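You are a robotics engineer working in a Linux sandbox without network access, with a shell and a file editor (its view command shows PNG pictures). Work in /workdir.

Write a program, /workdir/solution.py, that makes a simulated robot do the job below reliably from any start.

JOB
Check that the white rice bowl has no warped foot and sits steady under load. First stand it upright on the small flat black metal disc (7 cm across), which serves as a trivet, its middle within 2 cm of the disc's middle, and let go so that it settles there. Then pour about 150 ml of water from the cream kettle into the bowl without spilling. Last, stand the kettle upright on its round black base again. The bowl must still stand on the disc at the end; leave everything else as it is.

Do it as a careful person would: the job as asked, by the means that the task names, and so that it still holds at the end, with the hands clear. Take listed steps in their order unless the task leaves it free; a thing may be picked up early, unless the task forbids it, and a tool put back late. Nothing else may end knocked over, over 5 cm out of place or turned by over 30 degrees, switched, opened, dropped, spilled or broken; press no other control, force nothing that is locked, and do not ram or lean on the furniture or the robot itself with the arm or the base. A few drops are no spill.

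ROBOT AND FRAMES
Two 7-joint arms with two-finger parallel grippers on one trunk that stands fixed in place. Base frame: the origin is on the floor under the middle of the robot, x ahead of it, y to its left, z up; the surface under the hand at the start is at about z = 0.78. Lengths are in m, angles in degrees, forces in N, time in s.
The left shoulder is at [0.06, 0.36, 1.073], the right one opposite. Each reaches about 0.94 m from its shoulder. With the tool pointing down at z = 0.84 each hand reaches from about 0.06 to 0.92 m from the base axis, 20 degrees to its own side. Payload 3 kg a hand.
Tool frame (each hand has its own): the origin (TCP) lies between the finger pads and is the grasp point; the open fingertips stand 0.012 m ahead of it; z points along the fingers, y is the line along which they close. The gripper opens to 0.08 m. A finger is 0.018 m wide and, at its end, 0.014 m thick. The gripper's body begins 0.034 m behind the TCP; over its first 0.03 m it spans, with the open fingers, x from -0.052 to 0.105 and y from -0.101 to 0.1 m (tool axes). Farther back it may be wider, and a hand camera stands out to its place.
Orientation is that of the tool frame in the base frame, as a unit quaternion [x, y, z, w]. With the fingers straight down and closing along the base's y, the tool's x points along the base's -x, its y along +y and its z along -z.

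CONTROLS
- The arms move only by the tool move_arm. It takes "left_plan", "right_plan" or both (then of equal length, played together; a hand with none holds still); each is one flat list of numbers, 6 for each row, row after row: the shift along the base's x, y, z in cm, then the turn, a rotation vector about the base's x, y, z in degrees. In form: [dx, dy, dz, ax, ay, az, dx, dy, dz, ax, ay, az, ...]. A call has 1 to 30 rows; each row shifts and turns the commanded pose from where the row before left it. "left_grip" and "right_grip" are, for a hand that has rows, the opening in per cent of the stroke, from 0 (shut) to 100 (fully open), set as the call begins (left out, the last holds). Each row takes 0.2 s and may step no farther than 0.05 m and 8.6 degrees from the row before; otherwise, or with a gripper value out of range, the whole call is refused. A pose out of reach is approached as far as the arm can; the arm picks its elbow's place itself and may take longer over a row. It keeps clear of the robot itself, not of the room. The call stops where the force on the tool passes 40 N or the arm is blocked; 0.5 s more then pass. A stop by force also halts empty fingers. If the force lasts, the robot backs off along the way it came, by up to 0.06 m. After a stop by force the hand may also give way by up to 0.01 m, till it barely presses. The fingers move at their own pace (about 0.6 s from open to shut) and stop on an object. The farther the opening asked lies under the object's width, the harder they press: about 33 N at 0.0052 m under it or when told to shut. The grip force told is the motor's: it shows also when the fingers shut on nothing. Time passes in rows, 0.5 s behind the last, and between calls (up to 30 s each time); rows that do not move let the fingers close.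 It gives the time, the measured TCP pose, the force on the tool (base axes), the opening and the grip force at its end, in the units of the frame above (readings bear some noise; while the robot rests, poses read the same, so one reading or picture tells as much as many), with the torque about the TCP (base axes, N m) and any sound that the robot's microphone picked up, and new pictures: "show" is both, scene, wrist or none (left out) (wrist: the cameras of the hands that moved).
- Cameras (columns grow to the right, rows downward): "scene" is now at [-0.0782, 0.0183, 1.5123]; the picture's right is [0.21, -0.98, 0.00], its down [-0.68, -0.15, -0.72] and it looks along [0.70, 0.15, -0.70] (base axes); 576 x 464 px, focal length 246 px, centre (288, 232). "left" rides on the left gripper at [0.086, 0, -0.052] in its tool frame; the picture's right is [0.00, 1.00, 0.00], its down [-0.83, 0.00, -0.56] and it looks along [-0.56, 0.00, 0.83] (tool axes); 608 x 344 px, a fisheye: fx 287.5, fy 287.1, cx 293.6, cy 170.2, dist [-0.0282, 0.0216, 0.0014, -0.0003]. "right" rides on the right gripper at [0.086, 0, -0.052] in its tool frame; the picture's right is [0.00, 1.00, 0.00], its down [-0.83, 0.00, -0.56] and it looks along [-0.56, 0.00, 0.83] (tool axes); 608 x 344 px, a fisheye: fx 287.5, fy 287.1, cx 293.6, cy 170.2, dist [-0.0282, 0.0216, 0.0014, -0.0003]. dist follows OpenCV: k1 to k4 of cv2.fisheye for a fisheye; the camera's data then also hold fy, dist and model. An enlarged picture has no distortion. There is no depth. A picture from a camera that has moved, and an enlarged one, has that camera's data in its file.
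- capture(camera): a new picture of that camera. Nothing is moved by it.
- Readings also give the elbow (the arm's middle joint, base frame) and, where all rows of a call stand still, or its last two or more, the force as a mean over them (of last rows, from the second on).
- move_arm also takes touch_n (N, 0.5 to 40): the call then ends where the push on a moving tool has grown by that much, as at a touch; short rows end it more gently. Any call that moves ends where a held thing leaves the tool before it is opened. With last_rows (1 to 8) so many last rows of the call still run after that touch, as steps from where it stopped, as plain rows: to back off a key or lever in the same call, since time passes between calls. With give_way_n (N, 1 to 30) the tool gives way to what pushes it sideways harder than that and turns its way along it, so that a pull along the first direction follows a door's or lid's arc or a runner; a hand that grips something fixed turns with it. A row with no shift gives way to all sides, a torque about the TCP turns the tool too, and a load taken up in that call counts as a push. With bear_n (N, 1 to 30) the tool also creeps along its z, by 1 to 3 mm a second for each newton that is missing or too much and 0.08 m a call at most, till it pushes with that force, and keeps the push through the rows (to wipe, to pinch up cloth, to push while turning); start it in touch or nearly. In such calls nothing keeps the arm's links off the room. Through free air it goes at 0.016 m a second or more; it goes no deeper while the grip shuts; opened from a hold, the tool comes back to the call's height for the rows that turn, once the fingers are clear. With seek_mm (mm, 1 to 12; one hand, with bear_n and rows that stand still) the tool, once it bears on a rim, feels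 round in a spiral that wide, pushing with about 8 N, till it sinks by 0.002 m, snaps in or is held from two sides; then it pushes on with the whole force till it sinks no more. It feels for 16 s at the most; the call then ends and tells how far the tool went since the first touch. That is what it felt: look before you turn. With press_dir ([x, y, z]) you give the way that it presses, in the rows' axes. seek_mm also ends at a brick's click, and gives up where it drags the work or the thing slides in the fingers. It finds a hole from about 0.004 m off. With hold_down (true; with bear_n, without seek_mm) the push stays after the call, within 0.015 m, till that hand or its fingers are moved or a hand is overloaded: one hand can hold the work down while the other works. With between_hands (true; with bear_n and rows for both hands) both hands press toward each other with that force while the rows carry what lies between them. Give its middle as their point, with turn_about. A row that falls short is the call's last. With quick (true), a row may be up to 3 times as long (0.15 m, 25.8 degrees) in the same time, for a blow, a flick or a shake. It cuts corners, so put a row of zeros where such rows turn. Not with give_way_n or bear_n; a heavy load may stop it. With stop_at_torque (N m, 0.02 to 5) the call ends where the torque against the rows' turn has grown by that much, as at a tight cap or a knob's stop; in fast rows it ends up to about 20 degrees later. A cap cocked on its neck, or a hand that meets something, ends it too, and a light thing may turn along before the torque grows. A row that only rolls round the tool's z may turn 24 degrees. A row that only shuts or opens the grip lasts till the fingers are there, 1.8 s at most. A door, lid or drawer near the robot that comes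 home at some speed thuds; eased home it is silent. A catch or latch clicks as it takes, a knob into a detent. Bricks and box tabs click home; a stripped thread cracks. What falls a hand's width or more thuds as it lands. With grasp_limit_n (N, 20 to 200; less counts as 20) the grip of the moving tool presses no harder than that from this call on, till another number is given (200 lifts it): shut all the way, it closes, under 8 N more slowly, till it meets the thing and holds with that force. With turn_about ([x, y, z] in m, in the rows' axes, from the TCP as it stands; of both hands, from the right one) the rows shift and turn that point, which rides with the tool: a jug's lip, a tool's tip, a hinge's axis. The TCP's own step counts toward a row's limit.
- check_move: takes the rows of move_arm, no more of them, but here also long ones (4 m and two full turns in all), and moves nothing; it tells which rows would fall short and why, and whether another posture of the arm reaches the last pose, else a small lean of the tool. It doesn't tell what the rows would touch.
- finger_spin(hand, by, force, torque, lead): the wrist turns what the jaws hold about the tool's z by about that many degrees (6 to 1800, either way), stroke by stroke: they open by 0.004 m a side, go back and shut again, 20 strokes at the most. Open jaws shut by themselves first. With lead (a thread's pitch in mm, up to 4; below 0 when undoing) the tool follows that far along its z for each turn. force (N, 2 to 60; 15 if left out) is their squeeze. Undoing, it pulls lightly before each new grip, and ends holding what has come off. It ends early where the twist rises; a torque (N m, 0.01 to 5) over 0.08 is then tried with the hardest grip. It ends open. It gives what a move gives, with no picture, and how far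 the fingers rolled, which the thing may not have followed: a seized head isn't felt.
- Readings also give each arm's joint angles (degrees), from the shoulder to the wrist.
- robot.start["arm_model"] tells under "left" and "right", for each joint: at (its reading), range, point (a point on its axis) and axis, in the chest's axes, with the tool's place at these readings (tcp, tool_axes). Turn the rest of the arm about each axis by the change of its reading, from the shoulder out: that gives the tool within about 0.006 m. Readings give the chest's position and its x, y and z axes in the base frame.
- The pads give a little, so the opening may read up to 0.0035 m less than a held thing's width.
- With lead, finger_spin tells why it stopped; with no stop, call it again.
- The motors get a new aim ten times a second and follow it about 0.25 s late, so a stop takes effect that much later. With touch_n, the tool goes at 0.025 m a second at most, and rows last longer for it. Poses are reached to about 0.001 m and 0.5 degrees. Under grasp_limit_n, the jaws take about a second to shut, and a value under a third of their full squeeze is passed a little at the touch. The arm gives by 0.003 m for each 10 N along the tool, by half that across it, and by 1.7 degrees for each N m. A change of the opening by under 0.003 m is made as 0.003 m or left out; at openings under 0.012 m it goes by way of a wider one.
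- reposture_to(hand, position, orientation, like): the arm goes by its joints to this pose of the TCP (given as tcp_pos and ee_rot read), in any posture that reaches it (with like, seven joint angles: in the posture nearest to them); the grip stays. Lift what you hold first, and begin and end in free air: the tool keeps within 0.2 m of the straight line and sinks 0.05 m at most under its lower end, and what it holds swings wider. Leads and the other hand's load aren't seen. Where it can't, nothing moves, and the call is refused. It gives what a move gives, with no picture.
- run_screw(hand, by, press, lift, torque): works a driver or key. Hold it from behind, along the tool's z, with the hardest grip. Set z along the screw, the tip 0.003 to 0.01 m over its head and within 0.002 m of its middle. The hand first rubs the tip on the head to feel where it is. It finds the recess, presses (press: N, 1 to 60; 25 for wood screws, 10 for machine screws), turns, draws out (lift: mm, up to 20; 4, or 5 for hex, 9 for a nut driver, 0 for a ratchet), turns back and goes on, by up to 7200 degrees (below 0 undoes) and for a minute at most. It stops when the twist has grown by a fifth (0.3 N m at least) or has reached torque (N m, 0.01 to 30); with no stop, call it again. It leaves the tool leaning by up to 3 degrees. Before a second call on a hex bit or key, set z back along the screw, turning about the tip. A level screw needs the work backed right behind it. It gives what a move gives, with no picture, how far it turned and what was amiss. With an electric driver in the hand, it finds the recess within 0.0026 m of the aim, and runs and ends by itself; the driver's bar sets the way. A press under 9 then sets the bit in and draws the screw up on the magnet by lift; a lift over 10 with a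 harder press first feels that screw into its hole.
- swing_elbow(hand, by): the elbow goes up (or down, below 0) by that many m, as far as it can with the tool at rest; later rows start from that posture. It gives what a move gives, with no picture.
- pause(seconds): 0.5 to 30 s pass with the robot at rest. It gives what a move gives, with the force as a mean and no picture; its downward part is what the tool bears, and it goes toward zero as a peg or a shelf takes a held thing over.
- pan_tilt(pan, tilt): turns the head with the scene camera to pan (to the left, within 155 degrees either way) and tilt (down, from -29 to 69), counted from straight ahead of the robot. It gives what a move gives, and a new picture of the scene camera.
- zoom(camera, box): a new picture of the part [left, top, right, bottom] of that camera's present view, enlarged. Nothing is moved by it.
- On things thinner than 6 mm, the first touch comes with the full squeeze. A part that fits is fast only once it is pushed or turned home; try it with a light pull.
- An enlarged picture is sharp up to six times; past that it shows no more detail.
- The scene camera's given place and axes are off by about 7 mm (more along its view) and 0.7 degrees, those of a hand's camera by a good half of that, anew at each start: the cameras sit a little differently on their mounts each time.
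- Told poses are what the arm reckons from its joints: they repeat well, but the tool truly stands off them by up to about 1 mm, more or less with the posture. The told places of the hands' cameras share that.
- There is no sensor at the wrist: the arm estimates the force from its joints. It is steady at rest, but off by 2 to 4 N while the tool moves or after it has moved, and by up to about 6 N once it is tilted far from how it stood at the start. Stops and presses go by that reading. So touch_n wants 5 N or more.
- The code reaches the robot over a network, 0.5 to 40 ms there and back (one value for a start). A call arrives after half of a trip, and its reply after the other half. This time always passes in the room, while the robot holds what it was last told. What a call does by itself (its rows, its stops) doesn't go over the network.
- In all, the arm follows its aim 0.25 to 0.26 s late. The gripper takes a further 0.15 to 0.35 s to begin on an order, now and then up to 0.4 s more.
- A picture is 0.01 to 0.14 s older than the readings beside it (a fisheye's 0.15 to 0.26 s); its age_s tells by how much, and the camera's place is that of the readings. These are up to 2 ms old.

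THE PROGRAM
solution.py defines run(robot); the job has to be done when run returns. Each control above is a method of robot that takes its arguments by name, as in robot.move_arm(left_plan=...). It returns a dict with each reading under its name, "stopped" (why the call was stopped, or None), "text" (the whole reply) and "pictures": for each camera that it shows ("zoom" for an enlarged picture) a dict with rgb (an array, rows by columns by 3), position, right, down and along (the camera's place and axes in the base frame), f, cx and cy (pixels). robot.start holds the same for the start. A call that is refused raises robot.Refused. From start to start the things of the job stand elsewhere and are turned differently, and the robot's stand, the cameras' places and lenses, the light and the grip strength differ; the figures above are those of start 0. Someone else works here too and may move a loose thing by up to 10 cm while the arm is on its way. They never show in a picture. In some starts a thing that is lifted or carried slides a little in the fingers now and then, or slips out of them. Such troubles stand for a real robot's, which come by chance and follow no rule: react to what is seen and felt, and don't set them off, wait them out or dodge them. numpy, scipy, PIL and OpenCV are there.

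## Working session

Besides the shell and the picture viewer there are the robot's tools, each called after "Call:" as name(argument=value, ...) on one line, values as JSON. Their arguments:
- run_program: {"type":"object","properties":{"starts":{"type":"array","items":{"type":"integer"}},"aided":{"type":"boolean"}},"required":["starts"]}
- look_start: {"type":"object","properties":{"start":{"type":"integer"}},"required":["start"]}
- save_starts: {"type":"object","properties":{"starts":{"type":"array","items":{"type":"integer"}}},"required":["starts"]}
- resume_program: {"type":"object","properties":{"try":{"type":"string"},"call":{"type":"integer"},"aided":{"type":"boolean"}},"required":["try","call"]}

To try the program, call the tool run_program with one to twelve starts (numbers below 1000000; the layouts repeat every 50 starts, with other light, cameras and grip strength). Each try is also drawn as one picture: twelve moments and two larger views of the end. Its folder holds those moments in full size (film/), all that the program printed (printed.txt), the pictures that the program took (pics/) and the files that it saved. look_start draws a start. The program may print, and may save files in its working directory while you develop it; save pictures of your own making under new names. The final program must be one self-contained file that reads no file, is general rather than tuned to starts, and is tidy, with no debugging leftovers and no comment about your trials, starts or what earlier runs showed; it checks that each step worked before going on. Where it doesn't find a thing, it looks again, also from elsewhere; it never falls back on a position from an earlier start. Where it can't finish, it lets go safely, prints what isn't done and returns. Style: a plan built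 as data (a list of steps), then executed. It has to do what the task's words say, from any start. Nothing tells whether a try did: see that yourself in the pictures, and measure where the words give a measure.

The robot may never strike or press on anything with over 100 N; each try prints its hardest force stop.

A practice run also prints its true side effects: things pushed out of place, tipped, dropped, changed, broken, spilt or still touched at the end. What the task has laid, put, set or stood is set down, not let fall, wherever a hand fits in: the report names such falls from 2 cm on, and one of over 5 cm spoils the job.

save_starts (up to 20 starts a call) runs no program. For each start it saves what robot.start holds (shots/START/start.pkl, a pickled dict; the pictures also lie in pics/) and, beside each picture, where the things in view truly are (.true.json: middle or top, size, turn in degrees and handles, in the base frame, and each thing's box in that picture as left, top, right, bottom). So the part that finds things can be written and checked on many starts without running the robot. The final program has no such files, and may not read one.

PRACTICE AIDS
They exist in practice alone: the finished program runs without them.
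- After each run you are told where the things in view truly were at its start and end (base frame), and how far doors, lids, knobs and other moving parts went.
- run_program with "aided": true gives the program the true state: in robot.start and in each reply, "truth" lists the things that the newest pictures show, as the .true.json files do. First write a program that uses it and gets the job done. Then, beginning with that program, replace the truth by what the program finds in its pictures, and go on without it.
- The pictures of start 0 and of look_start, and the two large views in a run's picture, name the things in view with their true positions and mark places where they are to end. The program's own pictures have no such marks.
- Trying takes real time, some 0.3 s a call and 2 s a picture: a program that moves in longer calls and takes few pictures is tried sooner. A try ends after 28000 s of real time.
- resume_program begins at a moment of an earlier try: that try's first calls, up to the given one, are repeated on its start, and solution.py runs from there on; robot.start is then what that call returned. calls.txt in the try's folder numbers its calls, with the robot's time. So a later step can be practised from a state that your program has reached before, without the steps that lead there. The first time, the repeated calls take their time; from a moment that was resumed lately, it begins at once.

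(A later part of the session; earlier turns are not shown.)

```bash
cd /workdir; cat src/f_routes.py src/g_job.py
```

```text
# ---------------------------------------------------------------- routes
# A route is a list of legs (poses, shape of the hand and its load, obstacles). Its free
# parameters are chosen by simulating the arm along it.

CARRY_HEIGHT = 0.03
HOOK_BACK = 0.075
LONGEST_STROKE = 48


def kettle_obstacles(foot):
    return [post(foot, 0.135, SEAT + 0.175), post(foot, 0.06, SEAT + 0.2)]


def bowl_obstacle(foot):
    return post(foot, BOWL_RADIUS, foot[2] + BOWL_HEIGHT)


def sight(place, eye, first):
    """The head's line of sight to a place, as an obstacle that begins some way from it."""
    view = unit(eye - place)
    return cluster(rods((place + first * view, place + 0.7 * view, 0.025, 14)))


def bowl_route(scene, hand, roll, yaw, last_yaw, detour):
    pinch = pinch_pose(scene.bowl, yaw, roll)
    lifted = pinch_pose(at_height(scene.bowl, TABLE + CARRY_HEIGHT), yaw, roll)
    over, R = pinch_pose(at_height(scene.disc, TABLE + CARRY_HEIGHT), last_yaw, roll)
    beside = over - 0.06 * R[..., 0]            # from here the camera sees the disc past the bowl
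    midway = (lifted[0] + beside) / 2 + np.cross(UP, beside - lifted[0]) * np.asarray(detour)[..., None]
    around = [COUNTER, scene.clutter, *kettle_obstacles(scene.kettle)]
    return [([raised(pinch, 0.2)], OPEN_HAND, around),
            ([pinch], PALM, around),
            ([lifted, (midway, tool_axes((yaw + last_yaw) / 2, PINCH_DIP, roll)), (beside, R)], bowl_in_hand(roll), around),
            ([(over, R)], bowl_in_hand(roll), around),
            ([raised((over, R), 0.2), home_pose(hand)], OPEN_HAND, around)]


BOWL_BOUNDS = [(-75, 75), (-100, 100), (-0.4, 0.4)]


def twist_route(scene, hand, by, yaw, dip):
    """Turns the kettle on its base by the lid's knob, in strokes that the wrist can make."""
    count = int(np.ceil(abs(by) / LONGEST_STROKE))
    strokes = [[knob_pose(scene.kettle, scene.spout + by / count * (k + s), yaw + by / count * (s - 0.5), dip)
                for s in np.linspace(0, 1, 4)] for k in range(count)]
    around = [COUNTER, scene.clutter, *kettle_obstacles(scene.kettle)]
    return [([raised(backed(strokes[0][0], 0.12), 0.06)], OPEN_HAND, around),
            *[(stroke, PALM, around) for stroke in strokes],
            ([raised(backed(strokes[-1][-1], 0.12), 0.06), home_pose(hand)], OPEN_HAND, around)]


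TWIST_BOUNDS = [(-70, 70), (50, 88)]


def kettle_route(scene, hand, spout, x, y, z, yaw, dip, wait_x, wait_y, wait_z, first_turn, second_turn):
    hook = hook_pose(scene.kettle, spout)
    ready, wedged = backed(hook, HOOK_BACK), (hook[0], tool_axes(spout, -WEDGED))
    waiting = vectors(wait_x, wait_y, wait_z), tool_axes(spout + first_turn, 20)
    pouring = [pour_pose(scene.bowl, spout + first_turn + second_turn, d) for d in (35, 55, 70, 83, LAST_DIP)]
    around = [COUNTER, scene.clutter, bowl_obstacle(scene.bowl)]
    upright, swung = kettle_in_hand(WEDGED), kettle_in_hand(SWUNG)
    return [([(vectors(x, y, z), tool_axes(yaw, dip)), raised(ready, 0.15)], OPEN_HAND,
             around + kettle_obstacles(scene.kettle)),
            ([ready, hook, wedged], PALM, around),
            ([raised(wedged, 0.04), backed(raised(hook, 0.1), 0.04)], PALM, around),
            ([waiting], upright, around),
            ([waiting], upright, [sight(scene.kettle, scene.eye, 0.05)]),
            (pouring[:1], upright, around),
            (pouring[1:2], upright, around[:2] + [sight(scene.bowl + 0.04 * UP, scene.eye, 0.2)]),
            (pouring[2:], swung, around[:2] + [sight(scene.bowl + 0.04 * UP, scene.eye, 0.2)])]


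KETTLE_BOUNDS = [(-50, 50), (0.3, 0.65), (-0.4, 0.4), (1.1, 1.35), (-100, 100), (20, 70),
                 (0.35, 0.72), (-0.4, 0.45), (1.05, 1.3), (-100, 100), (-90, 90)]


def best_route(rig, scene, route, choices, bounds, count=40, rounds=3, price=lambda *free: 0):
    """Tries each choice (a hand and fixed arguments); returns the arguments of the route with most room."""
    found = []
    for hand, *fixed in choices:
        other = HANDS[hand == "left"]
        room = KEEP_OUT + [post(scene.urn, 0.16, TABLE + 0.44), cluster(rig.arms[other].balls(rig.posture(other)))]

        def trial(*free):
            result = Trial(rig.arms[hand], rig.posture(hand), len(free[0]))
            for poses, shape, obstacles in route(scene, hand, *fixed, *free):
                result.through(poses, shape, room + obstacles)
            return result

        free, score = search(lambda *x: -trial(*x).cost - price(*x), bounds, count, rounds)
        found.append((score, trial(*free[:, None]).margin[0], (hand, *fixed, *free)))
    _, margin, arguments = max(found)
    if margin < -0.02:
        raise Trouble("no free route for either arm")
    return arguments


# ---------------------------------------------------------------- the job

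WANTED_ML, SHORT_ML = 150, 136
HEAD_POSES = [(5, 45), (25, 50), (-15, 50), (5, 62)]
BRIM = BOWL_HEIGHT * UP


class Job:
    """The steps of the job. Each checks its own result and raises Trouble if it is not there."""

    def __init__(self, robot):
        self.rig = Rig(robot)
        self.scene = SimpleNamespace()
        self.hand, self.route, self.load = None, None, None
        self.trail = []                 # the working hand's way back to its home pose
        self.covered = False            # whether the bowl has been let go over the disc
        self.stand = None               # the bowl's pose, as long as it stands well on the disc
        self.seated = True              # whether the kettle stands well on its base
        self.water = 0.0

    def go(self, *poses, **options):
        self.trail += [self.rig.pose(self.hand), *poses[:-1]]
        return self.rig.move(self.hand, *poses, **options)

    def go_back(self, mark=0, **options):
        if self.trail[mark:]:
            self.rig.move(self.hand, *self.trail[mark:][::-1], **options)
            del self.trail[mark:]

    def reach(self, pose, name):
        if self.go(pose, step=0.01, touch_n=8):
            raise Trouble(f"the hand touched something on its way to the {name}")

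    def let_go(self):
        """Sets down what the hand holds, where it came from, and takes the hand home."""
        if self.load == "kettle":
            self.lower_kettle(self.scene.base)
        elif self.load == "bowl":
            self.go_back(self.mark, step=0.02, turn=4)
            self.lower_bowl(raised(self.rig.pose(self.hand), -CARRY_HEIGHT - 0.005))
        elif self.trail:
            self.rig.grip(self.hand, 60)
        self.go_back()

    # ------------------------------------------------------------ looking round

    def clear_view(self):
        for hand in HANDS:
            p, home = self.rig.pose(hand)[0], home_pose(hand)
            if apart(p, home[0]) > 0.02:
                self.rig.move(hand, (np.array([0.38, p[1], home[0][2]]), home[1]), home, step=0.04)

    def find(self, view, name, z=TABLE):
        """The foot of a thing and its bearing, from the first likely place that a close look bears out."""
        for place in view.candidates(name):
            place = at_height(place, z)
            try:
                if name == "kettle":
                    return kettle_turned_any_way(self.rig.zoom(place + 0.1 * UP, 0.19), place, 0.035)
                return standing(name, self.rig.zoom(place + 0.03 * UP, 0.12), place, 0.04), 0
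            except Trouble:
                continue
        return None, None

    def survey(self):
        rig, scene = self.rig, self.scene
        for pan, tilt_down in HEAD_POSES:
            rig.turn_head(pan, tilt_down)
            view = Overview(rig.head)
            disc = self.find(view, "disc")[0]
            on_disc = self.covered and disc is None
            bowl = self.find(view, "bowl", TABLE + DISC_HEIGHT * on_disc)[0]
            kettle, spout = self.find(view, "kettle", SEAT)
            if bowl is not None and kettle is not None and (on_disc or disc is not None):
                break
        else:
            raise Trouble("the bowl, the disc or the kettle is not to be seen")
        if self.stand and not (on_disc and apart(bowl, self.stand[0] + self.stand[1] @ BRIM) < 0.012):
            self.stand = None
        scene.bowl = self.stand[0] if self.stand else bowl
        scene.disc = at_height(bowl, TABLE) if on_disc else disc
        scene.kettle, scene.spout = kettle, spout
        scene.urn, scene.clutter, scene.eye = next(view.candidates("urn")), view.clutter(), rig.head.eye

    # ------------------------------------------------------------ the bowl

    def pick_bowl(self):
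        rig, scene = self.rig, self.scene
        self.route = best_route(rig, scene, bowl_route, [(h, roll) for h in HANDS for roll in (90, -90)], BOWL_BOUNDS)
        self.hand, roll, yaw = self.route[:3]
        pinch = pinch_pose(scene.bowl, yaw, roll)
        wall = pinch[0] - scene.bowl
        self.go(raised(pinch, 0.2), backed(pinch, 0.11), grip=50)
        scene.bowl = standing("bowl", rig.look(self.hand), scene.bowl, 0.05)
        self.go(backed(pinch_pose(scene.bowl, yaw, roll), 0.045))
        foot, axes = tilted("bowl", rig.look(self.hand), scene.bowl, 0, (0.015, 0.012, 15))
        scene.bowl = foot + axes @ wall - wall
        self.reach(pinch_pose(scene.bowl, yaw, roll), "bowl")
        if not 0.002 < rig.grip(self.hand, 0) < 0.012:
            raise Trouble("the fingers missed the bowl's wall")
        self.load, self.mark = "bowl", len(self.trail)
        rig.move(self.hand, raised(rig.pose(self.hand), CARRY_HEIGHT), step=0.01)

    def over_disc(self, picture):
        """The tool's pose that holds the bowl level over the disc, however it hangs in the fingers."""
        p, R = self.rig.pose(self.hand)
        wall = pinch_pose(np.zeros(3), self.route[3], self.route[1])[0]
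        foot, axes = tilted("bowl", picture, p - wall, 0, (0.015, 0.015, 20))
        level = swing(axes[:, 2], UP)
        return at_height(self.scene.disc, TABLE + CARRY_HEIGHT) + level @ (p - foot), level @ R

    def lower_bowl(self, down):
        """Lowers the bowl till it bears on something and lets go. Tells how far above the aim that was."""
        rig, hand = self.rig, self.hand
        rig.move(hand, down, step=0.003, touch_n=5)
        there = rig.pose(hand)
        rig.grip(hand, 40)
        self.load = None
        self.trail[1:] = [raised(there, 0.2)]
        rig.move(hand, backed(there, 0.04), step=0.012)
        rig.move(hand, backed(there, 0.11))
        return there[0][2] - down[0][2]

    def place_bowl(self):
        rig, scene, hand = self.rig, self.scene, self.hand
        self.go(*bowl_route(scene, *self.route)[2][0][1:], step=0.02, turn=4)
        picture = rig.look(hand)
        scene.disc = standing("disc", picture, scene.disc, 0.05)
        self.go(self.over_disc(picture), step=0.012, turn=3)
        picture = rig.look(hand)
        if apart(standing("disc", picture, scene.disc, 0.014, visible=0.3), scene.disc) > 0.009:
            raise Trouble("the disc has been moved")
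        over = self.over_disc(picture)
        self.go(over, step=0.012, turn=3)
        self.covered = True
        height = self.lower_bowl(raised(over, -CARRY_HEIGHT))
        foot, axes = tilted("bowl", rig.look(hand), scene.disc + DISC_HEIGHT * UP, 0, (0.02, 0.02, 15))
        if apart(foot, scene.disc) > 0.012 or tilt(axes) > 10 or height < 0.006:
            raise Trouble("the bowl does not stand well on the disc")
        self.go_back()
        brim = foot + axes @ BRIM
        seen = standing("bowl", rig.zoom(brim, 0.12), brim - BRIM, 0.04)
        rig.true_head(seen + BRIM, brim)
        self.stand = foot, axes

    # ------------------------------------------------------------ the kettle

    def turn_kettle(self):
        rig, scene = self.rig, self.scene
        if not self.stand:
            raise Trouble("the bowl has left its place on the disc")

        def price(spout, *free):
            twisting = np.abs(wrap(spout - scene.spout)) * (1 if self.seated else 100)
            return 0.001 * (twisting + np.abs(free[-2]) + np.abs(free[-1]))
        self.route = best_route(rig, scene, kettle_route, [(hand,) for hand in HANDS], KETTLE_BOUNDS, 160, 12, price)
        for _ in range(3):
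            by = wrap(self.route[1] - scene.spout)
            if abs(by) < 7 or not self.seated:
                return
            self.twist(by)
            scene.kettle, scene.spout = standing_kettle(rig.zoom(scene.kettle + 0.1 * UP, 0.19),
                                                        scene.kettle, scene.spout + by, 0.03, 40)
        raise Trouble("the kettle does not turn on its base")

    def twist(self, by):
        rig, scene = self.rig, self.scene
        route = best_route(rig, scene, twist_route, [(hand, by) for hand in HANDS], TWIST_BOUNDS)
        self.hand = route[0]
        self.go(*twist_route(scene, *route)[0][0], grip=60)
        scene.kettle = standing_kettle(rig.look(self.hand), scene.kettle, scene.spout, 0.04, 4)[0]
        self.go(backed(twist_route(scene, *route)[1][0][0], 0.05))
        scene.kettle = standing_kettle(rig.look(self.hand), scene.kettle, scene.spout, 0.012, 4)[0]
        _, *strokes, (away, _) = [poses for poses, _, _ in twist_route(scene, *route)]
        for first, *arc in strokes:
            rig.move(self.hand, raised(rig.pose(self.hand), 0.008), backed(first, 0.012))
            self.reach(first, "lid's knob")
            if not 0.015 < rig.grip(self.hand, 0) < 0.03:
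                raise Trouble("the fingers missed the lid's knob")
            self.trail[1:] = [away, backed(arc[-1], 0.05)]
            rig.move(self.hand, *arc, turn=4)
            rig.grip(self.hand, 60)
        self.go_back()

    def see_base(self, place, reach):
        return standing("base", self.rig.zoom(place, reach + 0.12), place, reach)

    def lift_kettle(self):
        rig, scene = self.rig, self.scene
        hand = self.hand = self.route[0]
        self.base_seen = self.see_base(scene.kettle, 0.04)
        self.go(*kettle_route(scene, hand, scene.spout, *self.route[2:])[0][0], grip=70)
        scene.kettle, scene.spout = standing_kettle(rig.look(hand), scene.kettle, scene.spout, 0.04, 15)
        self.go(backed(hook_pose(scene.kettle, scene.spout), HOOK_BACK))
        picture = rig.look(hand)
        scene.kettle, scene.spout = standing_kettle(picture, scene.kettle, scene.spout, 0.012, 6)
        scene.base = standing("base", picture, scene.kettle, 0.03, visible=0.6)
        self.reach(hook_pose(scene.kettle, scene.spout), "handle")
        rig.grip(hand, 0, grasp_limit_n=20, give_way_n=6)
        if rig.grip(hand, 0, grasp_limit_n=200) > 0.004:
            raise Trouble("the fingers did not shut behind the handle")
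        self.load, self.mark = "kettle", len(self.trail) + 1
        rig.move(hand, (rig.pose(hand)[0], tool_axes(scene.spout, -WEDGED)), turn=1.5)
        foot = held_kettle(rig.look(hand), rig.pose(hand))[0]
        self.sole = foot - scene.kettle
        rig.move(hand, raised(rig.pose(hand), 0.03), step=0.006)
        self.trail.append(self.trail[-1])
        self.seated = False
        self.check_hold()

    def check_hold(self):
        """The pose of the held kettle, if its handle has not slid through the fingers."""
        p, R = self.rig.pose(self.hand)
        foot, axes = held_kettle(self.rig.look(self.hand), (p, R))
        if abs(((foot + axes @ BAR - p) @ R - BAR_IN_HAND)[0] - self.sole[2]) > 0.015:
            raise Trouble("the kettle has slid in the hand")
        return foot, axes

    def carry_kettle(self):
        legs = kettle_route(self.scene, self.hand, self.scene.spout, *self.route[2:])
        self.go(legs[2][0][-1], *legs[3][0], step=0.02, turn=3)
        self.waiting = len(self.trail)
        self.go(*legs[5][0], step=0.02, turn=3)
        self.check_hold()

    def gauge(self, bowl):
        self.water = water_in(self.rig.zoom(self.stand[0] + 0.04 * UP, 0.1), bowl)

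    def pour(self):
        rig, scene, hand = self.rig, self.scene, self.hand

        def aim(dip):
            return pour_pose(scene.bowl, scene.spout + sum(self.route[-2:]), dip)

        picture = rig.zoom(scene.bowl + 0.04 * UP, 0.1)
        bowl = tilted("bowl", picture, standing("bowl", picture, scene.bowl, 0.012), 0, (0.02, 0.006, 9))
        if apart(bowl[0], scene.bowl) > 0.02:
            raise Trouble("the bowl has left its place on the disc")
        dip = 46
        for _ in range(3):
            mark = len(self.trail)
            self.go(*[aim(d) for d in np.arange(dip, 40, -8)[::-1]], step=0.015, turn=2)
            before = self.water
            while self.water < WANTED_ML - 8 and dip < LAST_DIP:
                by = 3 if self.water < before + 8 and not before else np.clip((WANTED_ML - self.water) / 110, 0.3, 1)
                rig.move(hand, aim(dip + by), start=aim(dip), step=0.006, turn=1)
                dip += by
                self.trail[mark + 1:] = [aim(d) for d in np.arange(dip - 8, 40, -8)[::-1]]
                self.gauge(bowl)
            self.go_back(mark, step=0.02, turn=3)
            rig.rest(1.5)
            self.gauge(bowl)
            if self.water >= SHORT_ML:
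                return
            dip -= 3
        raise Trouble(f"only {self.water:.0f} ml are in the bowl")

    def lower_kettle(self, base):
        """Stands the held kettle at that place, lets go and backs off."""
        rig, hand = self.rig, self.hand
        self.go_back(self.mark, step=0.02, turn=3)
        for height in (0.015, 0.0):
            p, R = rig.pose(hand)
            foot, axes = held_kettle(rig.look(hand), (p, R))
            level = swing(axes[:, 2], UP)
            rig.move(hand, (base + self.sole + height * UP + level @ (p - foot), level @ R), step=0.004, turn=1.5)
        hook = rig.pose(hand)[0], tool_axes(self.scene.spout, 0)
        rig.move(hand, hook, turn=1.5)
        rig.grip(hand, 70)
        self.load = None
        del self.trail[self.mark - 2:]
        rig.move(hand, backed(hook, HOOK_BACK), step=0.012)

    def return_kettle(self):
        rig, scene = self.rig, self.scene
        self.go_back(self.waiting, step=0.02, turn=3)
        try:
            shift = self.see_base(self.base_seen, 0.12) - self.base_seen
        except Trouble:
            shift = np.zeros(3)
        if np.linalg.norm(shift) > 0.004:
            scene.base = scene.base + shift
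            self.trail[self.mark - 1:self.mark + 2] = [(p + shift, R) for p, R in self.trail[self.mark - 1:self.mark + 2]]
        self.lower_kettle(scene.base)
        picture = rig.look(self.hand)
        foot, axes = tilted("kettle", picture, scene.base, scene.spout, (0.02, 0.02, 8))
        if apart(foot, standing("base", picture, scene.base, 0.02, visible=0.6)) > 0.009 or tilt(axes) > 3:
            raise Trouble("the kettle does not stand well on its base")
        self.seated = True
        self.go_back()

    def check_end(self):
        if not self.stand:
            raise Trouble("the bowl has left its place on the disc")


def always(job):
    return True


def bowl_astray(job):
    return not job.stand


def water_short(job):
    return job.water < SHORT_ML


def kettle_wanted(job):
    return water_short(job) or not job.seated


PLAN = [  # what is to be done, how, and when it is still needed
    ("clear the view of the counter", Job.clear_view, always),
    ("find the things", Job.survey, bowl_astray),
    ("pick up the bowl", Job.pick_bowl, bowl_astray),
    ("stand the bowl on the disc", Job.place_bowl, bowl_astray),
    ("look at the things again", Job.survey, always),
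    ("turn the kettle's handle toward a hand", Job.turn_kettle, kettle_wanted),
    ("lift the kettle", Job.lift_kettle, kettle_wanted),
    ("carry the kettle to the bowl", Job.carry_kettle, water_short),
    ("pour 150 ml into the bowl", Job.pour, water_short),
    ("stand the kettle on its base", Job.return_kettle, lambda job: not job.seated),
    ("look at the result", Job.survey, always),
    ("check that the bowl still stands on the disc", Job.check_end, always),
]


def run(robot):
    job = Job(robot)
    for _ in range(6):
        try:
            for name, step, needed in PLAN:
                if needed(job):
                    step(job)
            print(f"Done: the bowl stands on the disc with about {job.water:.0f} ml, the kettle on its base.")
            return
        except (Trouble, robot.Refused) as trouble:
            print(f"Could not {name}: {trouble}.")
        try:
            job.let_go()
        except (Trouble, robot.Refused) as trouble:
            print(f"Could not take the hand back: {trouble}.")
            break
    print("Not done:", name)
```

```bash
cd /workdir; cat dev/shim.py dev/an.py dev/ed.py dev/x2.py build.sh dev/v0.py dev/w0.py dev/plan3.py; ls runs; ls dev
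```

```text
# ---- development shim: logs pictures, fits and truth
import pickle, sys, time
class Spy:
    def __init__(s, robot): s.r=robot; s.n=0; s.start=robot.start; s.Refused=robot.Refused; s.T={}; s.last=robot.start; s.log=[]; s.job=None; s.free={'rice bowl':1,'kettle':1}; s.note(robot.start)
    def note(s, rep):
        if 'left_tcp_pos' in rep: s.last=rep
        if s.job and s.job.load: s.free[{'bowl':'rice bowl','kettle':'kettle'}[s.job.load]]=0
        for t in rep.get('truth') or []:
            if 'centre' not in t or t['name']=='mug': continue
            n=t['name']; old=s.T.get(n)
            if old and n in ('rice bowl','burner cap','kettle base','sponge') and s.free.get(n,1) and np.linalg.norm(np.subtract(t['centre'],old['centre']))>0.006:
                print('MOVED',n,old['centre'],t['centre'],'call',s.n,'t',s.last['t'],np.round([np.linalg.norm(np.subtract(s.last[h+'_tcp_pos'],t['centre'])) for h in HANDS],2))
            if n=='rice bowl' and s.job and s.job.load!='bowl': s.free[n]=1
            s.T[n]=t
    def __getattr__(s, name):
        def call(**k):
            rep=getattr(s.r,name)(**k); s.n+=1
            s.note(rep)
            if rep.get('sound'): print('SOUND',s.n,rep['sound'])
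            if rep.get('stopped') and 'as was asked' not in rep['stopped']: print('STOP',s.n,rep['stopped'])
            return rep
        return call
def record(tag,pic,**k):
    if not hasattr(pic,'rec'): pic.rec=dict(pic.data); pic.rec['rgb']=np.asarray(pic.data['rgb'])
    f=sys._getframe(2); names=[]
    while f: names.append(f.f_code.co_name); f=f.f_back
    line='/'.join(n for n in names[::-1] if hasattr(Job,n))
    SPY.log.append(dict(tag=tag,line=line,pic=pic.rec,eye=pic.eye,axes=pic.axes,T=dict(SPY.T),call=SPY.n,rd={k:v for k,v in SPY.last.items() if k not in('pictures','truth','text','arm_model')},**k))
_fit=fit
def fit(picture,model,pose,spans):
    r=_fit(picture,model,pose,spans)
    if model is not pads_model: record(model.__name__[:-6],picture,result=r,guess=pose(*np.zeros(len(spans))),spans=list(spans))
    return r
_water=water_in
def water_in(picture,bowl):
    v=None
    try: v=_water(picture,bowl); return v
    finally: record('water',picture,result=v,guess=bowl)
_best=best_route
def best_route(rig,scene,route,*a,**k):
    r=_best(rig,scene,route,*a,**k); NOTES.append((SPY.n,route.__name__,r[0],np.round(r[1:],2).tolist())); return r
NOTES=[]
_init=Job.__init__
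def _new(self,robot): _init(self,robot); SPY.job=self
Job.__init__=_new
def _timed(name,step):
    def f(job):
        NOTES.append((SPY.n,step.__name__,SPY.last['t']))
        if step.__name__==globals().get('STOP_AT'): raise SystemExit
        return step(job)
    return f
PLAN=[(n,_timed(n,s),w) for n,s,w in PLAN]
_run=run
def run(robot):
    global SPY
    SPY=Spy(robot)
    try: _run(SPY)
    except SystemExit: pass
    finally:
        pickle.dump(dict(log=SPY.log,notes=NOTES,start={k:v for k,v in robot.start.items()}),open('log.pkl','wb')); print('end t',SPY.last['t'],'calls',SPY.n)
exec(open('/workdir/dev/v0.py').read())
import os
MODELS=lambda t:globals()[t+'_model']
def fits(pattern):
    out=[]
    for d in sorted(glob.glob(f'/workdir/runs/{pattern}*')):
        name=os.path.basename(d)
        try: G=log(name)
        except Exception: continue
        cache={}
        for i,e in enumerate(G['log']):
            if 'axes' not in e: continue
            k=id(e['pic'])
            if k not in cache:
                P=Picture(e['pic']); P.eye=e['eye']; P.axes=e['axes']; cache[k]=P
            e['P']=cache[k]; e['run']=name; e['i']=i; e['hand']=e['pic'].get('model')=='fisheye'; T=e['T']; out.append(e)
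            if e['tag']=='water' or not T: continue
            p,R,e['q']=e['result']; n={'bowl':'rice bowl','disc':'burner cap','base':'kettle base','kettle':'kettle'}[e['tag']]
            if n not in T: e['err']=np.full(3,np.nan); e['tilt']=-1; continue
            t=T[n]; c=np.array(t['centre']); e['tilt']=t['tilt']; e['true']=c
            if e['tag']=='bowl': e['err']=p+R@(0.0315*UP)-c
            elif e['tag']=='kettle': e['err']=p+R@BAR-np.array(t['handles'][0]); e['dyaw']=wrap(bearing(R[:,0])-t['yaw']-180); e['true']=np.array(t['handles'][0])-0.125*heading(t['yaw'])-0.113*UP
            else: e['err']=(p-c)*(1,1,0)
    return out
def show(e): return '%s %2d %-24s %-6s %s n%d q%.2f err %-16s tilt %4.1f/%d%s'%(e['run'][:3]+e['run'][9:].rjust(4),e['i'],e['line'][-24:],e['tag'],'H' if e['hand'] else 'z',len(e['spans']),e['q'],' '.join('%4.0f'%x for x in e['err']*1000),tilt(e['result'][1]),e['tilt'],' yaw %.1f'%e['dyaw'] if 'dyaw' in e else '')
def sheet(E,cols=4,w=460,h=300,crop=False):
    mont([fitsq(overlay(e['P'],MODELS(e['tag']),*e['result'][:2],2,crop),w,h) for e in E],'/tmp/m.png',cols,labels=['%s %d %.2f'%(e['run'][9:],e['i'],e['q']) for e in E])
def sub(f,a,b):
    f='/workdir/'+f; s=open(f).read(); assert a in s,(f,a); open(f,'w').write(s.replace(a,b,1))
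def between(f,a,b,new):
    f='/workdir/'+f; s=open(f).read(); i=s.index(a); j=s.index(b,i) if b else len(s); open(f,'w').write(s[:i]+new+s[j:])
A,B,C,D,E,F,G='src/a_geometry.py src/b_arm.py src/c_camera.py src/d_things.py src/e_rig.py src/f_routes.py src/g_job.py'.split()
STOP_AT="turn_kettle"
#!/bin/bash
# usage: build.sh [extra dev files]
cd /workdir
python - "$@" <<'P'
import glob,sys
parts=[open(f).read().strip('\n') for f in sorted(glob.glob('src/*.py'))+sys.argv[1:]]
open('solution.py','w').write('\n\n\n'.join(parts)+'\n')
P
python -c "import solution" && wc -l solution.py
import sys,pickle,glob,time; sys.path.insert(0,'/workdir/dev')
exec('\n\n'.join(open(f).read() for f in sorted(glob.glob('/workdir/src/*.py'))))
from layouts import layout
from mont import mont
from logs import log
np.set_printoptions(precision=4,suppress=True,linewidth=200)
def start(s): return pickle.load(open(f'/workdir/shots/{s}/start.pkl','rb'))
def tool(st,h): return np.array(st[h+'_tcp_pos']),Rotation.from_quat(st[h+'_ee_rot']).as_matrix()
def overlay(pic,model,p,R,scale=2,crop=True):
    im=cv2.resize(np.asarray(pic.data['rgb'])[:,:,::-1],None,fx=scale,fy=scale,interpolation=cv2.INTER_CUBIC); U=[]
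    for (pts,n),layer,step in model((pic.eye-p)@R):
        u,v=pic.project(p+pts@R.T)
        for a,b in zip(u,v):
            c=(int(round((a+.5)*scale*16-8)),int(round((b+.5)*scale*16-8))); cv2.circle(im,c,16,(0,0,255) if layer=='bright' else (0,200,0),-1,cv2.LINE_AA,4); U.append((a,b))
    if crop:
        U=np.array(U)*scale; lo=np.maximum(U.min(0)-15,0).astype(int); hi=(U.max(0)+15).astype(int); im=im[lo[1]:hi[1],lo[0]:hi[0]]
    return im
ALL=list(range(40))+list(range(51,90,2))
def entries(run):
    G=log(run); st=G['start']; M={h:mount_error(Picture(st['pictures'][h]),tool(st,h)) for h in HANDS}
    for e in G['log']:
        e['run']=run; e['hand']=None; sh=0
        if e['pic'].get('model')=='fisheye':
            e['hand']=h=min(HANDS,key=lambda h:np.linalg.norm(np.subtract(e['rd'][h+'_tcp_pos'],e['pic']['position']))); e['tool']=tool(e['rd'],h); sh=e['tool'][1]@M[h]
        e['P']=Picture(e['pic'],sh); T=e['T']; k=T['kettle']
        e['K']=at_height(np.array(k['handles'][0])-0.125*heading(k['yaw']),SEAT); e['spout']=wrap(k['yaw']+180)
        e['B']=np.array(T['rice bowl']['centre']); e['D']=at_height(T['burner cap']['centre'],TABLE)
    return G['log']
def fitsq(im,w=460,h=340):
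    s=min(w/im.shape[1],h/im.shape[0]); return cv2.resize(im,None,fx=s,fy=s,interpolation=cv2.INTER_AREA)
exec(open('/workdir/dev/v0.py').read())
import json
def load(f):
    d=json.load(open(f[:-4]+'.json')); d['rgb']=cv2.imread(f)[:,:,::-1]; return Picture(d)
def heads(run): 
    return [(f.split('/')[-1][:3],load(f)) for f in sorted(glob.glob(f'/workdir/runs/{run}*/pics/*zoom.png')) if json.load(open(f[:-4]+'.json'))['position'][2]>1.45]
import sys,pickle,time,types; sys.path.insert(0,'/workdir/dev')
src=''.join(open('/workdir/src/'+f).read()+'\n\n' for f in ('a_geometry.py','b_arm.py','c_camera.py','f_routes.py'))
exec(src.replace("    _, margin, arguments = max(found)","    _, margin, arguments = max(found); print('   ',route.__name__,*['%s %.3f'%(f[2][0][0],f[1]) for f in found],np.round(arguments[1:],2).tolist(),end='')"))
from layouts import layout
for s in map(int,sys.argv[1:]):
    st=pickle.load(open(f'/workdir/shots/{s}/start.pkl','rb')); L=layout(s); t0=time.time()
    arms={h:Arm(st,h) for h in HANDS}; q={}
    for h in HANDS:
        q0=np.radians(st[h+'_joint angles'])[None]; hp=home_pose(h)
        q0=arms[h].glide(q0,(np.array([0.38,st[h+'_tcp_pos'][1],1.28]),hp[1]))[0][-1]; q[h]=arms[h].glide(q0,hp)[0][-1,0]
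    rig=types.SimpleNamespace(arms=arms,posture=lambda h:q[h])
    mug=L['T'].get('mug'); mugs=[post(mug['centre'],0.055,0.875)] if mug else []
    mugs.append(block((0.83,L['K'][1]+0.2,0),(2,2,0.875))); mugs.append(post(L['off']+[0.43,0.72],0.11,0.85))
    sc=types.SimpleNamespace(bowl=at_height(L['B'],TABLE),disc=at_height(L['D'],TABLE),kettle=L['K'],spout=90,urn=L['U'],eye=np.array(st['pictures']['scene']['position']),clutter=lambda p:np.min([m(p) for m in mugs],0))
    print(s,L['B'][:2],L['D'][:2],L['K'][:2].round(2),end='')
    try:
        #best_route(rig,sc,bowl_route,[(h,r) for h in HANDS for r in (90,-90)],BOWL_BOUNDS,count=40,rounds=3)
        sc.bowl=at_height(L['D'],TABLE+0.016)
        a=best_route(rig,sc,kettle_route,[(h,) for h in HANDS],[(-50,50)]+KETTLE_BOUNDS,160,12)
        #best_route(rig,sc,twist_route,[(h,-40) for h in HANDS],TWIST_BOUNDS,count=30,rounds=3)
    except Trouble as e: print('TROUBLE',e)
    print(' %.0fs'%(time.time()-t0),flush=True)
003_start0
004_start0
005_start0
006_start0
006_start3
007_start0
007_start3
008_start25
009_start3
010_start3
011_start3
012_start3
013_start3
014_start3
015_start3
016_start3
017_start3
018_start50
018_start54
019_start54
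020_start54
022_start101
022_start107
022_start109
022_start114
022_start115
022_start119
022_start121
022_start138
__pycache__
an.py
cam.py
e1.py
e2.py
e3.py
e4.py
e5.py
e6.py
e7.py
e8.py
e9.py
ed.py
kin.py
layouts.py
lib.py
logs.py
mont.py
plan1.py
plan2.py
plan3.py
proto.py
shape.py
shim.py
summ.py
v0.py
v1.py
v2.py
w0.py
x1.py
x2.py
```

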